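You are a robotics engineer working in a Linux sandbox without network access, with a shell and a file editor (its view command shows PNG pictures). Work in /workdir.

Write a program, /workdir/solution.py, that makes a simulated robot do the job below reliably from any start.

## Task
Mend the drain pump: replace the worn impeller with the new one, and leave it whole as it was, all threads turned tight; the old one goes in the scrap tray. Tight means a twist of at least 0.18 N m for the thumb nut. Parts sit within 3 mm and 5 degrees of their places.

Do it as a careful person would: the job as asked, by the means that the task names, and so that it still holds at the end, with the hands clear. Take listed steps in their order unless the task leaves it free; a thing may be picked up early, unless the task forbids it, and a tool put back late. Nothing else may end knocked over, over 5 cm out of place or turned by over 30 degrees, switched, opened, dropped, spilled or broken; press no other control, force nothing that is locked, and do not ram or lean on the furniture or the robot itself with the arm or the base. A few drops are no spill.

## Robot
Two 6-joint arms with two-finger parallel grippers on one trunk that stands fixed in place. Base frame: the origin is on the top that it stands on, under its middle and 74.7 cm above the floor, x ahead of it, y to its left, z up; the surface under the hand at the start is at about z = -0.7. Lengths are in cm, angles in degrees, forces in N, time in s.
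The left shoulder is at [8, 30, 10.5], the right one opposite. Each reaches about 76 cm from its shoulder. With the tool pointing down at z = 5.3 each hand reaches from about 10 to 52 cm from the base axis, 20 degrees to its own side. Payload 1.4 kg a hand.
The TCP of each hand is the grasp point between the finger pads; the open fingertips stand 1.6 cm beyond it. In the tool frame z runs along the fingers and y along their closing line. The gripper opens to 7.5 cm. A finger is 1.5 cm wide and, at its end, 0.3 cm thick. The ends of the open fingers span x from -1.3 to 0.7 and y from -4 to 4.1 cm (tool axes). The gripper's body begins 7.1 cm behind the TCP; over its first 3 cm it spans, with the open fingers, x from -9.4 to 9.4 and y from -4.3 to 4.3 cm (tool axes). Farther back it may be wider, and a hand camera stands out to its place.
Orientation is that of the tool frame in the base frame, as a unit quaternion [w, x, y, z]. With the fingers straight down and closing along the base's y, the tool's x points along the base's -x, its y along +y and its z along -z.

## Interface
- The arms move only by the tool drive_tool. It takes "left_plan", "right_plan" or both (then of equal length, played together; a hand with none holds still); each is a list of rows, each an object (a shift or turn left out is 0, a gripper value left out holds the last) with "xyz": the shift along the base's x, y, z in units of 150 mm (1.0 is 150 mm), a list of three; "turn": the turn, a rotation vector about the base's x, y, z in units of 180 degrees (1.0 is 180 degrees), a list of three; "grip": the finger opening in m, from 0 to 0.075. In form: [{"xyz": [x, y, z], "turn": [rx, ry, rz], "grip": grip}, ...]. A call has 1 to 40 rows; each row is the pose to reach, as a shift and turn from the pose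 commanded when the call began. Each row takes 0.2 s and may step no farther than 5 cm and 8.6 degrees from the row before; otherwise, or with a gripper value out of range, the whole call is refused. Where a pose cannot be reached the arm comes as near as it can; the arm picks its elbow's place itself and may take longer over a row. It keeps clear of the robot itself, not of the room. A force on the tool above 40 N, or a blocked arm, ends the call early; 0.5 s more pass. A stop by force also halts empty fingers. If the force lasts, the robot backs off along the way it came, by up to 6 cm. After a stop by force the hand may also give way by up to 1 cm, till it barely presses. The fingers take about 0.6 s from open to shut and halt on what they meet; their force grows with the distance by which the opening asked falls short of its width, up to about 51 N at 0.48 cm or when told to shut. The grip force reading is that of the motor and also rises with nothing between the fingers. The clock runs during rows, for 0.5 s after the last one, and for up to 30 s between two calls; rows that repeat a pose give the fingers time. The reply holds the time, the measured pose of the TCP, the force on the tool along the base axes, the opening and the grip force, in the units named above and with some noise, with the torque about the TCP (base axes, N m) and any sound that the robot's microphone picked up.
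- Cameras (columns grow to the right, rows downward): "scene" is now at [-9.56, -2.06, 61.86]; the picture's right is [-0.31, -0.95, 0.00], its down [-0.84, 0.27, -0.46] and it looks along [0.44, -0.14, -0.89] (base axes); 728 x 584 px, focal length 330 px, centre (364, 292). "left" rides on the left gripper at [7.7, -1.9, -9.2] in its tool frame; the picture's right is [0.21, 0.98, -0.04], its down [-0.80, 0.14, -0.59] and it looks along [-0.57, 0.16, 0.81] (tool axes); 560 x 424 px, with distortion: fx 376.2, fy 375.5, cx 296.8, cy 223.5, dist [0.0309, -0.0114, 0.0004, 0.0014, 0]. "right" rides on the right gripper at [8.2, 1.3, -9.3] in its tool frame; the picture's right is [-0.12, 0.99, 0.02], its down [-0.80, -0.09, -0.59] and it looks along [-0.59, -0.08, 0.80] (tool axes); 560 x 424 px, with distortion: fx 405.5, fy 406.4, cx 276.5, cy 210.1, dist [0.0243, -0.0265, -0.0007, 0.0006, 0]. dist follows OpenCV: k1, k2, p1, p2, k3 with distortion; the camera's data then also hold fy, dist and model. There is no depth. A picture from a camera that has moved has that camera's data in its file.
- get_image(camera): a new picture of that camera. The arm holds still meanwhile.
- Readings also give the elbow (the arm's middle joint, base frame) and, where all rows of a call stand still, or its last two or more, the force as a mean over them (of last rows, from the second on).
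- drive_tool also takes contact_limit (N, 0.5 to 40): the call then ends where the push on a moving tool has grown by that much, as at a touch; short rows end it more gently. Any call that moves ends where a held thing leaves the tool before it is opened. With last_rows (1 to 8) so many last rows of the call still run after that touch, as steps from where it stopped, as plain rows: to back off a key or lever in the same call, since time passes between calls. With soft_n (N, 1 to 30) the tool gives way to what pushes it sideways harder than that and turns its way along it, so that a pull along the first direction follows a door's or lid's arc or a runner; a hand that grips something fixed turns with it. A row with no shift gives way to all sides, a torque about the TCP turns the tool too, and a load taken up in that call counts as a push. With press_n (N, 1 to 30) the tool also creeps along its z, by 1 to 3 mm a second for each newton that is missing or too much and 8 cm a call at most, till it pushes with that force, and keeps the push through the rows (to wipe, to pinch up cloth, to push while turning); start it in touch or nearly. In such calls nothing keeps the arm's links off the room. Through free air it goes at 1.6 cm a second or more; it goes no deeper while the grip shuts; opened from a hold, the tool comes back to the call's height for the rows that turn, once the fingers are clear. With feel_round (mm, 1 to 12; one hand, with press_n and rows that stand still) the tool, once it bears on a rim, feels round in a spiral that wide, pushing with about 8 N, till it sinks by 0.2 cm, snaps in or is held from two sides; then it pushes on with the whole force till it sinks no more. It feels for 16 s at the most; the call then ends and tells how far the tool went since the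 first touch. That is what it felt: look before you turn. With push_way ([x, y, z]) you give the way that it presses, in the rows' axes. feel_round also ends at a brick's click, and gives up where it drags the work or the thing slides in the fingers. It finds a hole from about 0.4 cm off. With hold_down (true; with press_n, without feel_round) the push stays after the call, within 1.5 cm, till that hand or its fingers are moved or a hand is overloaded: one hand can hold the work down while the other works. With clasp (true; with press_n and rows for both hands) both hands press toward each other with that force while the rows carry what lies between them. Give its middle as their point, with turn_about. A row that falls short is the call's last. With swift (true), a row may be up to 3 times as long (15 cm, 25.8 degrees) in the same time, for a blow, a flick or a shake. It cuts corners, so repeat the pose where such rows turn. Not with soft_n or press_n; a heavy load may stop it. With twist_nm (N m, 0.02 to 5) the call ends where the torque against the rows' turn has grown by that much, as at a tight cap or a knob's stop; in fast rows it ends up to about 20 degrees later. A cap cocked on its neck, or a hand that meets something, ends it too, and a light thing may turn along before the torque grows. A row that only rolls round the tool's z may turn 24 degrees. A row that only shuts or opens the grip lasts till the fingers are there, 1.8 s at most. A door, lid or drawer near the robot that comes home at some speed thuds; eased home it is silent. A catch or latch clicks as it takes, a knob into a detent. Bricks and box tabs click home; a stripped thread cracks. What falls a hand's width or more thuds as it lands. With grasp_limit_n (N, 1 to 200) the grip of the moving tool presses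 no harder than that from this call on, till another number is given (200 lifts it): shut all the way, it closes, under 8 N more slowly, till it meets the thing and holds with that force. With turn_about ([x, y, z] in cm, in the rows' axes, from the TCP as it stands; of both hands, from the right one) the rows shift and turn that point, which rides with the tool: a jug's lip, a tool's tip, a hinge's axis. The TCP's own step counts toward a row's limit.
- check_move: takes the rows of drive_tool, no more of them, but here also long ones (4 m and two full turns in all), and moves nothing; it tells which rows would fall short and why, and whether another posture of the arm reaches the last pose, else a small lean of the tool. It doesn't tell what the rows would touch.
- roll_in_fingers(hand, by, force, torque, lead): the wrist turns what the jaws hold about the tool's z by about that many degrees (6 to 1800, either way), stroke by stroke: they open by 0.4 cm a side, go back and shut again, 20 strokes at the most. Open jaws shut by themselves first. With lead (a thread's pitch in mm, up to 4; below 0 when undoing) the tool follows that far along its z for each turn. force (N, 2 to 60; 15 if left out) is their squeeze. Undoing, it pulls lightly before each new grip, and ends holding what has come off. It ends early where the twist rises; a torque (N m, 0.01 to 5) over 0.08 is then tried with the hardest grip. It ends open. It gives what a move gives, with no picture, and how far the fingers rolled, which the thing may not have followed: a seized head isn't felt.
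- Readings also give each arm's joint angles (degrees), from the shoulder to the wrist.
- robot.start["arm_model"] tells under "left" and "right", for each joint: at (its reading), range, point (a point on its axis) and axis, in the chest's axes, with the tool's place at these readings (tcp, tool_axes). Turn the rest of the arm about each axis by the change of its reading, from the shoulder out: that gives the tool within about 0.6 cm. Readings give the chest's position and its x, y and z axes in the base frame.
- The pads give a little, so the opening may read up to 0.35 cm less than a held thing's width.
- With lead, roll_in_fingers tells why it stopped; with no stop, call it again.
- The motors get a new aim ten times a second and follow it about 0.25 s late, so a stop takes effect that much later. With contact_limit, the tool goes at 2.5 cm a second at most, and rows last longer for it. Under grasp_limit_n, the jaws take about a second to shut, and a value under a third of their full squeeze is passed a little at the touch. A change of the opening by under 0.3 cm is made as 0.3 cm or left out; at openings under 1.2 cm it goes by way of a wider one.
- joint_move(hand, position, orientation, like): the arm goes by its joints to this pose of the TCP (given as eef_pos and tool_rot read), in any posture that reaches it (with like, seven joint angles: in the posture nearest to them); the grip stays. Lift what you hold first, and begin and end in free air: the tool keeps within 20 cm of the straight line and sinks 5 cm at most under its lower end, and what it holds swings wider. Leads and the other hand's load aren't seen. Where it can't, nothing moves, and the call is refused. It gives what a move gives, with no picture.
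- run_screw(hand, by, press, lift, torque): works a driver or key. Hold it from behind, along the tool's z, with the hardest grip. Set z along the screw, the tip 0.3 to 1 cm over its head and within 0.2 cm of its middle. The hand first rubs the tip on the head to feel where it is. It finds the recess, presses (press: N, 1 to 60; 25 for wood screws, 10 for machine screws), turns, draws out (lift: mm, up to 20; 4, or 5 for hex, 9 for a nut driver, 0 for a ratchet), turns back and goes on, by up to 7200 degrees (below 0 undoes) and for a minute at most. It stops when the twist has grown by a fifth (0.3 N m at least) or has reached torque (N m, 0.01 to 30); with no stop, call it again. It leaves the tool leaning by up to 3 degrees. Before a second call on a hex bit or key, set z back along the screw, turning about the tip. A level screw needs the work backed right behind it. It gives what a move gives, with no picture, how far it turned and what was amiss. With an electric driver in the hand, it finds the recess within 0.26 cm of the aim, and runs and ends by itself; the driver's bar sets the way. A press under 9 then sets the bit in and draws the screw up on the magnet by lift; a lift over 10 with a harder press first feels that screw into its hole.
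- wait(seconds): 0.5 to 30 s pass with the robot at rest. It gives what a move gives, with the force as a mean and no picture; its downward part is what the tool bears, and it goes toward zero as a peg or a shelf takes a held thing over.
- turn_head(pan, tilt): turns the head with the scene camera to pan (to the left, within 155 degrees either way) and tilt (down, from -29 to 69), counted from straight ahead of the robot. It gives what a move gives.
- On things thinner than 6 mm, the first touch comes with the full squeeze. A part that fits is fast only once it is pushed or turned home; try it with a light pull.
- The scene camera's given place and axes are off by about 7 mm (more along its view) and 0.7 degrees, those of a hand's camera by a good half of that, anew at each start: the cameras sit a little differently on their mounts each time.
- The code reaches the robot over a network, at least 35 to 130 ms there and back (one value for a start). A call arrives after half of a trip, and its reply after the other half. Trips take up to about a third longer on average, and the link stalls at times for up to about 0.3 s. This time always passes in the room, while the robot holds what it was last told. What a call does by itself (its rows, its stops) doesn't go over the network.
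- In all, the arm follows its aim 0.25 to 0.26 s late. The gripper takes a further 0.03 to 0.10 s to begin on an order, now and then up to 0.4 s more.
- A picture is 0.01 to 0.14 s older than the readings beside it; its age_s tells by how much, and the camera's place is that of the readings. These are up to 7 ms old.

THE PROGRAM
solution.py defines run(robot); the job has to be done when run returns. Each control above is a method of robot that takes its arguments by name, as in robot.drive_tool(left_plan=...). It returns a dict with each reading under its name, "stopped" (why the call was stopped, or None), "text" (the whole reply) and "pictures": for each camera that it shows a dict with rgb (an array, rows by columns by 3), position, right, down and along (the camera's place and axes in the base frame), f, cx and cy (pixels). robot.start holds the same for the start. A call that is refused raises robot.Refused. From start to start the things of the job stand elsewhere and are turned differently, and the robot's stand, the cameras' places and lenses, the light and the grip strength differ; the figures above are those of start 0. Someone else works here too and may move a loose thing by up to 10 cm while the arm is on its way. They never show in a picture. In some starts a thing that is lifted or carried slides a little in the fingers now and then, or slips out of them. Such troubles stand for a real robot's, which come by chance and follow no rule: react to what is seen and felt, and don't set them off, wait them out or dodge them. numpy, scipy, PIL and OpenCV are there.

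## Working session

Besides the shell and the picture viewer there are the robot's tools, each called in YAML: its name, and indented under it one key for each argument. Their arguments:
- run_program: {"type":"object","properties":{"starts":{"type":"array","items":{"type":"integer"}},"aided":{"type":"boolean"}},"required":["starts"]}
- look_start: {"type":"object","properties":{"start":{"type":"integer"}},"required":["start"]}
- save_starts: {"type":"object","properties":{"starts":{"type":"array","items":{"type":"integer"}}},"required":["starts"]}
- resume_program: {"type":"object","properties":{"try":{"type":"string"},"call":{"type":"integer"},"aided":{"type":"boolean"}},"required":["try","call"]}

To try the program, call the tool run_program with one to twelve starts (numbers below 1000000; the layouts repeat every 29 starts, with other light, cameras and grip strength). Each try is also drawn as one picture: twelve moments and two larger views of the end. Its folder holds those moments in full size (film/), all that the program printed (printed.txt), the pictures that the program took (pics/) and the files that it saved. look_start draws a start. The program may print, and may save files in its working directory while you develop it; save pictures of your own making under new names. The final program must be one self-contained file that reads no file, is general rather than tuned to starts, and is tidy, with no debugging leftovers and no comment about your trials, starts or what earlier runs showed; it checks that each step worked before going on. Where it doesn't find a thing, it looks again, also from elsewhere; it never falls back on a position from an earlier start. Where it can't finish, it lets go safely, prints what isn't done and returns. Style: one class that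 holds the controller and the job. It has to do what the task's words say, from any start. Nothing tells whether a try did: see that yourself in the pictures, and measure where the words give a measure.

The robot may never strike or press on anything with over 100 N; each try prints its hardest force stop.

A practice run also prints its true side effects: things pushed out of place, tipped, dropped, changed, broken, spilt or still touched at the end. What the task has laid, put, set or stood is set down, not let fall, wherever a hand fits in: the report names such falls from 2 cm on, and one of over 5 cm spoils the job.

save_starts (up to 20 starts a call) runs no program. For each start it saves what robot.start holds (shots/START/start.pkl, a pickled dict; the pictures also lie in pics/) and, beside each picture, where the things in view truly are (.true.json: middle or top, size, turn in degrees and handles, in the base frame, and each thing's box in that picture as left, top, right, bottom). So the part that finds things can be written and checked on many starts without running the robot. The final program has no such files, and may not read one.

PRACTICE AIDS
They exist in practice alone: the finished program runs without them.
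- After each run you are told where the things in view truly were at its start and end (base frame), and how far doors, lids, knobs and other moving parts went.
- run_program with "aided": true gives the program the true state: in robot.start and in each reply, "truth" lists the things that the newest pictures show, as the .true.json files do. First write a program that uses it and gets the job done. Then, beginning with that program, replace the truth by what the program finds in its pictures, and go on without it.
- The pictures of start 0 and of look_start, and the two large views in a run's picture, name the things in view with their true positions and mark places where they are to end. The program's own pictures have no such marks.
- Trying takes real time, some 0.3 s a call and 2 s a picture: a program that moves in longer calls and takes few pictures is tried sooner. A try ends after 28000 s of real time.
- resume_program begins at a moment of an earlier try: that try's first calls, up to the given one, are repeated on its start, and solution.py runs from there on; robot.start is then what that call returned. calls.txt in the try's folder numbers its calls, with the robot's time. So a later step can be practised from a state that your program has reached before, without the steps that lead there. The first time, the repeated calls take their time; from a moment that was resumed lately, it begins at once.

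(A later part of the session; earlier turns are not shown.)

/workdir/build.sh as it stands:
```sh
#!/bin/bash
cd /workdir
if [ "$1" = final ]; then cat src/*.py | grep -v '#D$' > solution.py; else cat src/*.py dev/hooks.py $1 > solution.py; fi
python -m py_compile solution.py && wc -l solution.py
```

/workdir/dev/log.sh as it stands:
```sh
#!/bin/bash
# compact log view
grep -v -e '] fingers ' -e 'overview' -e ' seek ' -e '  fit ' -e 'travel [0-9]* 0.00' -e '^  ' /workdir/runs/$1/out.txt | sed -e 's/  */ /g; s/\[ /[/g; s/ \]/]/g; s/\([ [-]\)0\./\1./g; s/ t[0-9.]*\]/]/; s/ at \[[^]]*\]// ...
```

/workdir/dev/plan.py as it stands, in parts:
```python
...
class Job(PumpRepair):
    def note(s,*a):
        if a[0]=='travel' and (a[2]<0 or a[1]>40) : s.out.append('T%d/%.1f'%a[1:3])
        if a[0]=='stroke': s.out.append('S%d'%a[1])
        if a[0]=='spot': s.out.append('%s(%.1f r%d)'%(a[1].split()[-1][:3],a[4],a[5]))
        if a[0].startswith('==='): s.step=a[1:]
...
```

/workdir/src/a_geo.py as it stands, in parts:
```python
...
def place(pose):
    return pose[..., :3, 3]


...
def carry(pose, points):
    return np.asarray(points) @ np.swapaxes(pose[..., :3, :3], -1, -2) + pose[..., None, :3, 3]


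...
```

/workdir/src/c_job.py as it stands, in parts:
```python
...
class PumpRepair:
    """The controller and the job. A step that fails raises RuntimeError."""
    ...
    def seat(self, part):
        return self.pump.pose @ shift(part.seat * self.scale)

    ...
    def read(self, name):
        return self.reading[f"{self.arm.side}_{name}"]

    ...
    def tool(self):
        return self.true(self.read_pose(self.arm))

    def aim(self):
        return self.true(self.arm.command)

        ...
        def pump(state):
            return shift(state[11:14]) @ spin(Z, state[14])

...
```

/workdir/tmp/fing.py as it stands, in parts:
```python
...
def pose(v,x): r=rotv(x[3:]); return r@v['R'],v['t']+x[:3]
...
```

```bash
cd /workdir && tail -n +17 /tmp/bash_jobs.1000/8e2a1abf742c/stdout | head -20; cat > dev/x_lift.py <<'E'


# practice only: let the held part slip early in a lift or while it is being slid on
import sys as _sys
_drive=PumpRepair.drive; _S=Record(n=0,rng=None,done=[])
def _d(self,poses,gap=None,**o):
    caller=_sys._getframe(1).f_code.co_name; c2=_sys._getframe(2).f_code.co_name
    key=(id(self.held),caller)
    if self.held and _S.n<4 and key not in _S.done and (caller=='ease_down' or (caller=='rise' and c2=='take')):
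        if _S.rng is None: _S.rng=np.random.default_rng(int(abs(self.pump.pose[0,3])*1e5))
        _S.done.append(key)
        if _S.rng.random()<(0.3 if caller=='rise' else 0.15):
            k=_S.rng.integers(2,len(poses)) if caller=='rise' else 1
            _S.n+=1; _drive(self,poses[:k],gap,**o); part,self.held=self.held,None
            self.note('FORCED',part.name,caller,carry(inv(self.seat(part)),[place(self.tool()@part.hold)])[0][2])
            _drive(self,[*poses[k:k+1],*poses[k-1:][:2][-1:]],self.read('finger_gap')+.5)
            self.held=part; return _drive(self,[*poses[k:]] if caller=='rise' else [self.aim()]*2,0)
    return _drive(self,poses,gap,**o)
PumpRepair.drive=_d
_print=print
def print(*a,**k):
    if 'file' in k or not str(a[0]).startswith('Mishap'): _print(*((str(a[0])[:90],) if 'file' not in k else a),**k)
E
cp -r src src_030; bash build.sh dev/x_lift.py
```

```text
mended: 29
2 r 577s leaf1.2 | [9. 5.] 
8 r 570s leaf1.3 | [18. -3.] 
9 r 588s leaf-0.5 | [20. -2.] 
14 l 563s leaf1.2 | [12. -4.] 
16 r 542s leaf1.0 | [ 36. -37.] 
26 l 555s leaf1.4 | [22. 27.] 
1823 solution.py
```

run_program:
  starts: [145,148,149,152,154,155,161,164,168,169,171,173]
  aided: true

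```text
start 145: the program ran to its end; ended at 746 s after 458 calls; force stops 0; side effects: none; picture: runs/030_start145/film.png
truly, at the start (base frame, cm): new impeller middle [18.8, 7.9, 0.5], turned -106.0 degrees; pump housing middle [17.3, -5.0, 8.1], turned -97.0 degrees; clamp bar middle [18.8, -5.2, 8.8], turned -97.0 degrees; thumb nut middle [19.4, -0.1, 9.6], turned 3.0 degrees; thumb nut middle [18.3, -10.2, 9.6], turned -112.0 degrees; scrap top [21.8, -32.7, -0.3], turned -82.0 degrees; scrap tray middle [21.8, -32.7, 0.8], turned -82.0 degrees; dust filter middle [35.2, -37.6, 0.2], turned -97.0 degrees; leaflet middle [44.2, -4.7, 13.6], turned -94.0 degrees; trim sleeve middle [-3.0, -38.2, 2.2], turned -97.0 degrees
truly, at the end (base frame, cm): pump housing middle [17.3, -5.0, 8.1], turned -97.0 degrees; clamp bar middle [18.8, -5.1, 8.8], turned -97.0 degrees; thumb nut middle [19.4, -0.1, 9.6], turned -94.0 degrees; thumb nut middle [18.3, -10.2, 9.6], turned -96.0 degrees; worn impeller middle [22.1, -34.8, 0.9], turned 158.0 degrees; scrap top [21.8, -32.7, -0.3], turned -82.0 degrees; scrap tray middle [21.8, -32.7, 0.8], turned -82.0 degrees; dust filter middle [35.2, -37.6, 0.2], turned -97.0 degrees; leaflet middle [44.2, -4.7, 13.6], turned -94.0 degrees; trim sleeve middle [-3.0, -38.2, 2.2], turned -97.0 degrees
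The pump is mended.

start 148: the program ran to its end; ended at 773 s after 488 calls; force stops 0; side effects: none; picture: runs/030_start148/film.png
truly, at the start (base frame, cm): new impeller middle [22.5, 37.2, 0.5], turned -124.0 degrees; pump housing middle [17.4, 14.7, 8.4], turned -88.0 degrees; clamp bar middle [19.0, 14.7, 9.2], turned -88.0 degrees; thumb nut middle [18.8, 20.1, 10.0], turned 112.0 degrees; thumb nut middle [19.2, 9.4, 10.0], turned 8.0 degrees; scrap top [25.6, -10.6, -0.3], turned -83.0 degrees; dust filter middle [38.7, -20.1, 0.1], turned -33.0 degrees; leaflet middle [48.6, 17.3, 13.4], turned -88.0 degrees; scrap tray middle [25.6, -10.6, 0.8], turned -83.0 degrees; trim sleeve middle [7.5, -13.4, 2.2], turned -78.0 degrees
truly, at the end (base frame, cm): pump housing middle [17.4, 14.7, 8.4], turned -89.0 degrees; clamp bar middle [18.9, 14.7, 9.2], turned -88.0 degrees; shaft clip middle [19.0, 14.7, 8.6], turned 4.0 degrees; thumb nut middle [18.8, 20.1, 10.0], turned -106.0 degrees; thumb nut middle [19.2, 9.4, 10.0], turned -19.0 degrees; worn impeller middle [25.6, -8.4, 0.9], turned -114.0 degrees; scrap top [25.6, -10.6, -0.3], turned -83.0 degrees; leaflet middle [48.6, 17.3, 13.4], turned -88.0 degrees; dust filter middle [38.7, -20.1, 0.1], turned -33.0 degrees; scrap tray middle [25.6, -10.6, 0.8], turned -83.0 degrees; trim sleeve middle [7.5, -13.4, 2.2], turned -78.0 degrees
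The pump is mended.

start 149: the program ran to its end; ended at 832 s after 500 calls; force stops 0; side effects: none; picture: runs/030_start149/film.png
truly, at the start (base frame, cm): new impeller middle [17.3, 5.3, 0.9], turned -124.0 degrees; pump housing middle [17.5, -10.6, 8.3], turned -83.0 degrees; clamp bar middle [19.0, -10.4, 9.0], turned -83.0 degrees; thumb nut middle [18.4, -5.5, 9.9], turned 158.0 degrees; thumb nut middle [19.6, -15.4, 9.8], turned -83.0 degrees; scrap top [27.9, -37.5, 0.1], turned -79.0 degrees; dust filter middle [48.2, -40.1, 0.6], turned -99.0 degrees; scrap tray middle [27.9, -37.5, 1.2], turned -79.0 degrees; leaflet middle [41.1, 1.1, 13.2], turned -100.0 degrees; trim sleeve middle [3.2, -45.5, 2.6], turned -109.0 degrees
truly, at the end (base frame, cm): pump housing middle [17.5, -10.6, 8.3], turned -83.0 degrees; clamp bar middle [18.9, -10.4, 9.0], turned -83.0 degrees; thumb nut middle [18.4, -5.5, 9.8], turned 64.0 degrees; thumb nut middle [19.6, -15.4, 9.8], turned 22.0 degrees; worn impeller middle [27.9, -37.6, 1.3], turned -149.0 degrees; scrap top [27.9, -37.5, 0.1], turned -79.0 degrees; scrap tray middle [27.9, -37.5, 1.2], turned -79.0 degrees; leaflet middle [41.1, 1.1, 13.2], turned -100.0 degrees; trim sleeve middle [3.2, -45.5, 2.6], turned -109.0 degrees; dust filter middle [48.2, -40.1, 0.6], turned -99.0 degrees
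The pump is mended.

start 152: the program ran to its end; ended at 708 s after 427 calls; force stops 0; side effects: none; picture: runs/030_start152/film.png
truly, at the start (base frame, cm): new impeller middle [26.9, 20.0, 0.4], turned 129.0 degrees; pump housing middle [15.6, 10.1, 7.7], turned -98.0 degrees; clamp bar middle [17.0, 9.9, 8.4], turned -98.0 degrees; thumb nut middle [17.7, 14.8, 9.3], turned -179.0 degrees; thumb nut middle [16.4, 5.1, 9.2], turned -98.0 degrees; scrap top [19.0, -15.2, -0.4], turned -92.0 degrees; dust filter middle [35.3, -27.9, 0.1], turned -50.0 degrees; leaflet middle [46.5, 15.9, 13.3], turned -96.0 degrees; scrap tray middle [19.0, -15.2, 0.7], turned -92.0 degrees
truly, at the end (base frame, cm): pump housing middle [15.5, 10.1, 7.7], turned -98.0 degrees; clamp bar middle [17.0, 10.0, 8.4], turned -98.0 degrees; shaft clip middle [17.0, 9.9, 7.9], turned -98.0 degrees; thumb nut middle [17.7, 14.8, 9.2], turned 84.0 degrees; thumb nut middle [16.4, 5.1, 9.2], turned 61.0 degrees; worn impeller middle [19.4, -13.2, 0.8], turned -138.0 degrees; scrap top [19.0, -15.2, -0.4], turned -92.0 degrees; dust filter middle [35.3, -27.9, 0.1], turned -50.0 degrees; leaflet middle [46.5, 15.9, 13.3], turned -96.0 degrees; scrap tray middle [19.0, -15.2, 0.7], turned -92.0 degrees; trim sleeve middle [-6.4, -21.6, 2.1], turned -132.0 degrees
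The pump is mended.

start 154: the program ran to its end; ended at 893 s after 511 calls; force stops 0; side effects: none; picture: runs/030_start154/film.png
truly, at the start (base frame, cm): new impeller middle [11.1, 1.5, 0.9], turned 67.0 degrees; pump housing middle [13.4, -13.6, 8.9], turned -96.0 degrees; clamp bar middle [15.0, -13.8, 9.7], turned -96.0 degrees; thumb nut middle [15.7, -8.4, 10.6], turned -129.0 degrees; thumb nut middle [14.4, -19.2, 10.6], turned -147.0 degrees; dust filter middle [39.2, -49.8, 0.5], turned -65.0 degrees; leaflet middle [43.2, -7.2, 12.3], turned -114.0 degrees; scrap tray middle [17.7, -42.2, 1.2], turned -93.0 degrees
truly, at the end (base frame, cm): pump housing middle [13.4, -13.6, 8.9], turned -96.0 degrees; clamp bar middle [14.9, -13.8, 9.7], turned -96.0 degrees; thumb nut middle [15.7, -8.4, 10.5], turned -25.0 degrees; thumb nut middle [14.4, -19.2, 10.5], turned 81.0 degrees; scrap tray middle [17.7, -42.2, 1.2], turned -93.0 degrees; dust filter middle [39.2, -49.8, 0.5], turned -65.0 degrees; leaflet middle [43.2, -7.2, 12.3], turned -114.0 degrees; trim sleeve middle [-8.1, -42.9, 2.6], turned -66.0 degrees
The pump is mended.

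start 155: the program ran to its end; ended at 874 s after 520 calls; force stops 0; side effects: none; picture: runs/030_start155/film.png
truly, at the start (base frame, cm): new impeller middle [30.7, -15.9, 0.8], turned -102.0 degrees; pump housing middle [21.4, -34.2, 8.4], turned -84.0 degrees; clamp bar middle [22.9, -34.1, 9.1], turned -84.0 degrees; thumb nut middle [22.4, -29.0, 9.9], turned -84.0 degrees; thumb nut middle [23.5, -39.1, 9.9], turned -152.0 degrees; scrap top [31.5, -58.4, 0.0], turned -90.0 degrees; trim sleeve middle [10.6, -64.3, 2.5], turned -101.0 degrees; scrap tray middle [31.5, -58.4, 1.1], turned -90.0 degrees; dust filter middle [54.8, -66.5, 0.5], turned -57.0 degrees
truly, at the end (base frame, cm): pump housing middle [21.4, -34.1, 8.4], turned -84.0 degrees; clamp bar middle [22.9, -34.0, 9.1], turned -84.0 degrees; shaft clip middle [22.9, -34.1, 8.6], turned -82.0 degrees; thumb nut middle [22.4, -29.0, 9.9], turned -41.0 degrees; thumb nut middle [23.5, -39.1, 9.9], turned -146.0 degrees; worn impeller middle [31.5, -60.4, 1.2], turned -161.0 degrees; scrap top [31.5, -58.4, 0.0], turned -90.0 degrees; leaflet middle [51.4, -26.8, 13.4], turned -72.0 degrees; scrap tray middle [31.5, -58.4, 1.1], turned -90.0 degrees; trim sleeve middle [10.6, -64.3, 2.5], turned -101.0 degrees
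The pump is mended.

start 161: the program ran to its end; ended at 853 s after 510 calls; force stops 0; side effects: none; picture: runs/030_start161/film.png
truly, at the start (base frame, cm): new impeller middle [25.7, -35.9, 0.9], turned -29.0 degrees; pump housing middle [18.7, -21.9, 8.9], turned -84.0 degrees; clamp bar middle [20.4, -21.8, 9.7], turned -84.0 degrees; thumb nut middle [19.8, -16.3, 10.5], turned -84.0 degrees; thumb nut middle [20.9, -27.2, 10.5], turned -84.0 degrees; leaflet middle [49.4, -20.5, 13.0], turned -88.0 degrees; scrap tray middle [29.2, -48.7, 1.1], turned -71.0 degrees; dust filter middle [50.6, -49.0, 0.5], turned -88.0 degrees; trim sleeve middle [5.8, -56.0, 2.5], turned -39.0 degrees
truly, at the end (base frame, cm): pump housing middle [18.7, -22.0, 8.9], turned -84.0 degrees; clamp bar middle [20.3, -21.9, 9.7], turned -84.0 degrees; thumb nut middle [19.8, -16.3, 10.5], turned -63.0 degrees; thumb nut middle [20.9, -27.2, 10.5], turned 103.0 degrees; worn impeller middle [29.9, -50.6, 1.3], turned -161.0 degrees; scrap top [29.2, -48.7, 0.0], turned -71.0 degrees; scrap tray middle [29.2, -48.7, 1.1], turned -71.0 degrees; leaflet middle [49.4, -20.5, 13.0], turned -88.0 degrees; trim sleeve middle [5.8, -56.0, 2.5], turned -39.0 degrees; dust filter middle [50.6, -49.0, 0.5], turned -88.0 degrees
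The pump is mended.

start 164: the program ran to its end; ended at 381 s after 240 calls; force stops 0; side effects: none; picture: runs/030_start164/film.png
truly, at the start (base frame, cm): new impeller middle [19.1, 5.3, 1.2], turned 3.0 degrees; pump housing middle [19.6, -10.1, 8.9], turned -81.0 degrees; clamp bar middle [21.2, -9.9, 9.7], turned -81.0 degrees; thumb nut middle [20.4, -4.7, 10.6], turned 82.0 degrees; thumb nut middle [22.0, -15.1, 10.6], turned -76.0 degrees; scrap top [31.8, -34.1, 0.4], turned -91.0 degrees; scrap tray middle [31.8, -34.1, 1.5], turned -91.0 degrees; dust filter middle [50.2, -39.7, 0.8], turned -59.0 degrees; leaflet middle [39.4, 0.7, 13.1], turned -73.0 degrees; trim sleeve middle [12.9, -41.5, 2.9], turned -81.0 degrees
truly, at the end (base frame, cm): new impeller middle [19.1, 5.3, 1.2], turned 3.0 degrees; pump housing middle [19.7, -10.1, 8.9], turned -82.0 degrees; clamp bar middle [29.7, -23.0, 0.6], turned -158.0 degrees; thumb nut middle [7.0, -10.2, 0.9], turned 80.0 degrees; thumb nut middle [25.7, -19.6, 0.9], turned 21.0 degrees; scrap top [31.8, -34.9, 0.4], turned -87.0 degrees; scrap tray middle [31.8, -34.9, 1.5], turned -87.0 degrees; leaflet middle [39.6, 0.8, 13.1], turned -72.0 degrees; dust filter middle [50.2, -39.7, 0.8], turned -59.0 degrees
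Stopped because the clamp bar could not be put in its place. Not done:

start 168: the program ran to its end; ended at 780 s after 478 calls; force stops 0; side effects: none; picture: runs/030_start168/film.png
truly, at the start (base frame, cm): new impeller middle [15.1, 0.6, 0.9], turned -61.0 degrees; pump housing middle [17.7, -17.6, 8.3], turned -94.0 degrees; clamp bar middle [19.1, -17.7, 9.0], turned -94.0 degrees; thumb nut middle [19.5, -12.8, 9.8], turned -24.0 degrees; thumb nut middle [18.8, -22.6, 9.9], turned 137.0 degrees; leaflet middle [44.0, -21.0, 13.1], turned -98.0 degrees; scrap tray middle [22.3, -46.4, 1.3], turned -92.0 degrees; dust filter middle [43.6, -50.8, 0.7], turned -36.0 degrees; trim sleeve middle [-1.2, -49.3, 2.7], turned -40.0 degrees
truly, at the end (base frame, cm): pump housing middle [17.6, -17.5, 8.3], turned -94.0 degrees; clamp bar middle [19.1, -17.6, 9.0], turned -94.0 degrees; thumb nut middle [19.5, -12.8, 9.7], turned -2.0 degrees; thumb nut middle [18.8, -22.6, 9.7], turned -113.0 degrees; worn impeller middle [22.4, -46.7, 1.3], turned 178.0 degrees; scrap top [22.3, -46.4, 0.2], turned -92.0 degrees; leaflet middle [44.0, -21.0, 13.1], turned -98.0 degrees; scrap tray middle [22.3, -46.4, 1.3], turned -92.0 degrees; dust filter middle [43.6, -50.8, 0.7], turned -36.0 degrees; trim sleeve middle [-1.2, -49.3, 2.7], turned -40.0 degrees
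The pump is mended.

start 169: the program ran to its end; ended at 2301 s after 735 calls; force stops 0; side effects: dp nut a on the floor; picture: runs/030_start169/film.png
truly, at the start (base frame, cm): new impeller middle [14.2, 0.2, 0.8], turned 44.0 degrees; pump housing middle [17.5, 13.8, 8.4], turned -104.0 degrees; clamp bar middle [18.9, 13.4, 9.1], turned -104.0 degrees; thumb nut middle [20.2, 18.3, 9.9], turned 47.0 degrees; thumb nut middle [17.7, 8.5, 9.9], turned 178.0 degrees; scrap top [18.0, -14.5, 0.0], turned -92.0 degrees; dust filter middle [36.1, -22.3, 0.5], turned -39.0 degrees; leaflet middle [46.5, 5.0, 12.4], turned -121.0 degrees; scrap tray middle [18.0, -14.5, 1.1], turned -92.0 degrees
truly, at the end (base frame, cm): new impeller middle [14.2, 0.2, 0.8], turned 44.0 degrees; pump housing middle [38.4, 19.3, 2.7], turned -7.0 degrees; clamp bar middle [38.5, 20.7, 3.4], turned 9.0 degrees; shaft clip middle [18.9, 13.4, 8.6], turned -104.0 degrees; thumb nut middle [26.7, 28.7, 0.6], turned -136.0 degrees; worn impeller middle [18.9, 13.4, 6.7], turned -104.0 degrees; scrap top [18.0, -14.5, 0.0], turned -92.0 degrees; dust filter middle [36.1, -22.3, 0.5], turned -39.0 degrees; scrap tray middle [18.0, -14.5, 1.1], turned -92.0 degrees; leaflet middle [46.6, 4.9, 12.4], turned -122.0 degrees; trim sleeve middle [-3.7, -14.5, 2.5], turned -86.0 degrees
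Stopped because the thumb nut could not be put in its place. Not done:

start 171: the program ran to its end; ended at 815 s after 488 calls; force stops 0; side effects: none; picture: runs/030_start171/film.png
truly, at the start (base frame, cm): new impeller middle [26.3, 17.8, 0.6], turned -98.0 degrees; pump housing middle [13.5, 9.5, 8.1], turned -88.0 degrees; clamp bar middle [15.0, 9.6, 8.8], turned -88.0 degrees; thumb nut middle [14.9, 14.6, 9.6], turned 89.0 degrees; thumb nut middle [15.2, 4.6, 9.5], turned -88.0 degrees; scrap top [22.2, -16.9, -0.1], turned -95.0 degrees; dust filter middle [43.2, -25.9, 0.3], turned -63.0 degrees; leaflet middle [41.8, 17.9, 13.4], turned -87.0 degrees; scrap tray middle [22.2, -16.9, 1.0], turned -95.0 degrees; trim sleeve middle [-1.9, -24.1, 2.4], turned -88.0 degrees
truly, at the end (base frame, cm): pump housing middle [13.5, 9.5, 8.1], turned -88.0 degrees; clamp bar middle [15.0, 9.6, 8.8], turned -88.0 degrees; shaft clip middle [15.0, 9.6, 8.3], turned -85.0 degrees; thumb nut middle [14.9, 14.6, 9.6], turned 153.0 degrees; thumb nut middle [15.2, 4.6, 9.6], turned -41.0 degrees; worn impeller middle [22.5, -14.9, 1.0], turned -141.0 degrees; scrap top [22.2, -16.9, -0.1], turned -95.0 degrees; leaflet middle [41.8, 17.9, 13.4], turned -87.0 degrees; scrap tray middle [22.2, -16.9, 1.0], turned -95.0 degrees; dust filter middle [43.2, -25.9, 0.3], turned -63.0 degrees; trim sleeve middle [-1.9, -24.1, 2.4], turned -88.0 degrees
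The pump is mended.

start 173: the program ran to its end; ended at 2480 s after 561 calls; force stops 0; side effects: none; picture: runs/030_start173/film.png
truly, at the start (base frame, cm): new impeller middle [10.6, 12.7, 0.8], turned 33.0 degrees; pump housing middle [13.5, -6.4, 8.3], turned -82.0 degrees; clamp bar middle [15.0, -6.2, 9.0], turned -82.0 degrees; thumb nut middle [14.3, -1.3, 9.8], turned -157.0 degrees; thumb nut middle [15.7, -11.2, 9.9], turned 32.0 degrees; scrap top [24.4, -30.8, 0.1], turned -70.0 degrees; dust filter middle [41.4, -30.6, 0.5], turned -50.0 degrees; scrap tray middle [24.4, -30.8, 1.2], turned -70.0 degrees; leaflet middle [39.9, 0.7, 12.4], turned -91.0 degrees; trim sleeve middle [-0.9, -40.1, 2.6], turned -123.0 degrees
truly, at the end (base frame, cm): new impeller middle [10.6, 12.7, 0.8], turned 33.0 degrees; pump housing middle [10.8, -46.7, 2.6], turned 178.0 degrees; clamp bar middle [33.6, -44.2, 0.3], turned 43.0 degrees; shaft clip middle [15.0, -6.2, 8.5], turned -82.0 degrees; thumb nut middle [22.5, 6.6, 0.6], turned 174.0 degrees; thumb nut middle [23.9, -18.9, 0.6], turned -167.0 degrees; worn impeller middle [15.0, -6.2, 6.6], turned -82.0 degrees; scrap top [24.4, -30.8, 0.1], turned -70.0 degrees; scrap tray middle [24.4, -30.8, 1.2], turned -70.0 degrees; dust filter middle [41.4, -30.6, 0.5], turned -50.0 degrees; leaflet middle [39.9, 0.7, 12.4], turned -91.0 degrees; trim sleeve middle [-0.9, -40.1, 2.6], turned -123.0 degrees
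Stopped because the clamp bar could not be put in its place. Not done:
```

```bash
cd /workdir && ls && cat dev/mis.sh && cat dev/x_lift.py && bash dev/mis.sh 030 164 | head -60
```

```text
__pycache__
build.sh
dev
pics
runs
shots
solution.py
src
src_022
src_025
src_026b
src_030
start0
tmp
#!/bin/bash
# mishap digest of a run
for d in /workdir/runs/$1_start${2:-*}; do r=$(basename $d); echo "## $r"; bash /workdir/dev/log.sh $r 200 | grep -e FORCED -e MISHAP -e '] found ' | sed -e "s/\['.*//; s/the //g; s/thumb //; s/shaft //; s/clamp //; s/ impeller//; s/ yaw [^ ]*//; s/MISHAP //; s/stopped in row.*limit at/FORCE/; s/(readings.*//" | grep -v 'slipped out' | uniq -c | sed -e 's/^ *1 //; s/^ *//' | tr '\n' ';' | cut -c1-${3:-700}; echo; done


# practice only: let the held part slip early in a lift or while it is being slid on
import sys as _sys
_drive=PumpRepair.drive; _S=Record(n=0,rng=None,done=[])
def _d(self,poses,gap=None,**o):
    caller=_sys._getframe(1).f_code.co_name; c2=_sys._getframe(2).f_code.co_name
    key=(id(self.held),caller)
    if self.held and _S.n<4 and key not in _S.done and (caller=='ease_down' or (caller=='rise' and c2=='take')):
        if _S.rng is None: _S.rng=np.random.default_rng(int(abs(self.pump.pose[0,3])*1e5))
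        _S.done.append(key)
        if _S.rng.random()<(0.3 if caller=='rise' else 0.15):
            k=_S.rng.integers(2,len(poses)) if caller=='rise' else 1
            _S.n+=1; _drive(self,poses[:k],gap,**o); part,self.held=self.held,None
            self.note('FORCED',part.name,caller,carry(inv(self.seat(part)),[place(self.tool()@part.hold)])[0][2])
            _drive(self,[*poses[k:k+1],*poses[k-1:][:2][-1:]],self.read('finger_gap')+.5)
            self.held=part; return _drive(self,[*poses[k:]] if caller=='rise' else [self.aim()]*2,0)
    return _drive(self,poses,gap,**o)
PumpRepair.drive=_d
_print=print
def print(*a,**k):
    if 'file' in k or not str(a[0]).startswith('Mishap'): _print(*((str(a[0])[:90],) if 'file' not in k else a),**k)
## 030_start164
[124] FORCED bar rise 2.91;[156] fingers didn't close on bar ;[165] fingers didn't close on bar ;[174] fingers didn't close on bar ;[183] fingers didn't close on bar ;[192] fingers didn't close on bar ;[201] fingers didn't close on bar ;[210] fingers didn't close on bar ;[219] fingers didn't close on bar ;[228] fingers didn't close on bar ;[237] fingers didn't close on bar ;
```

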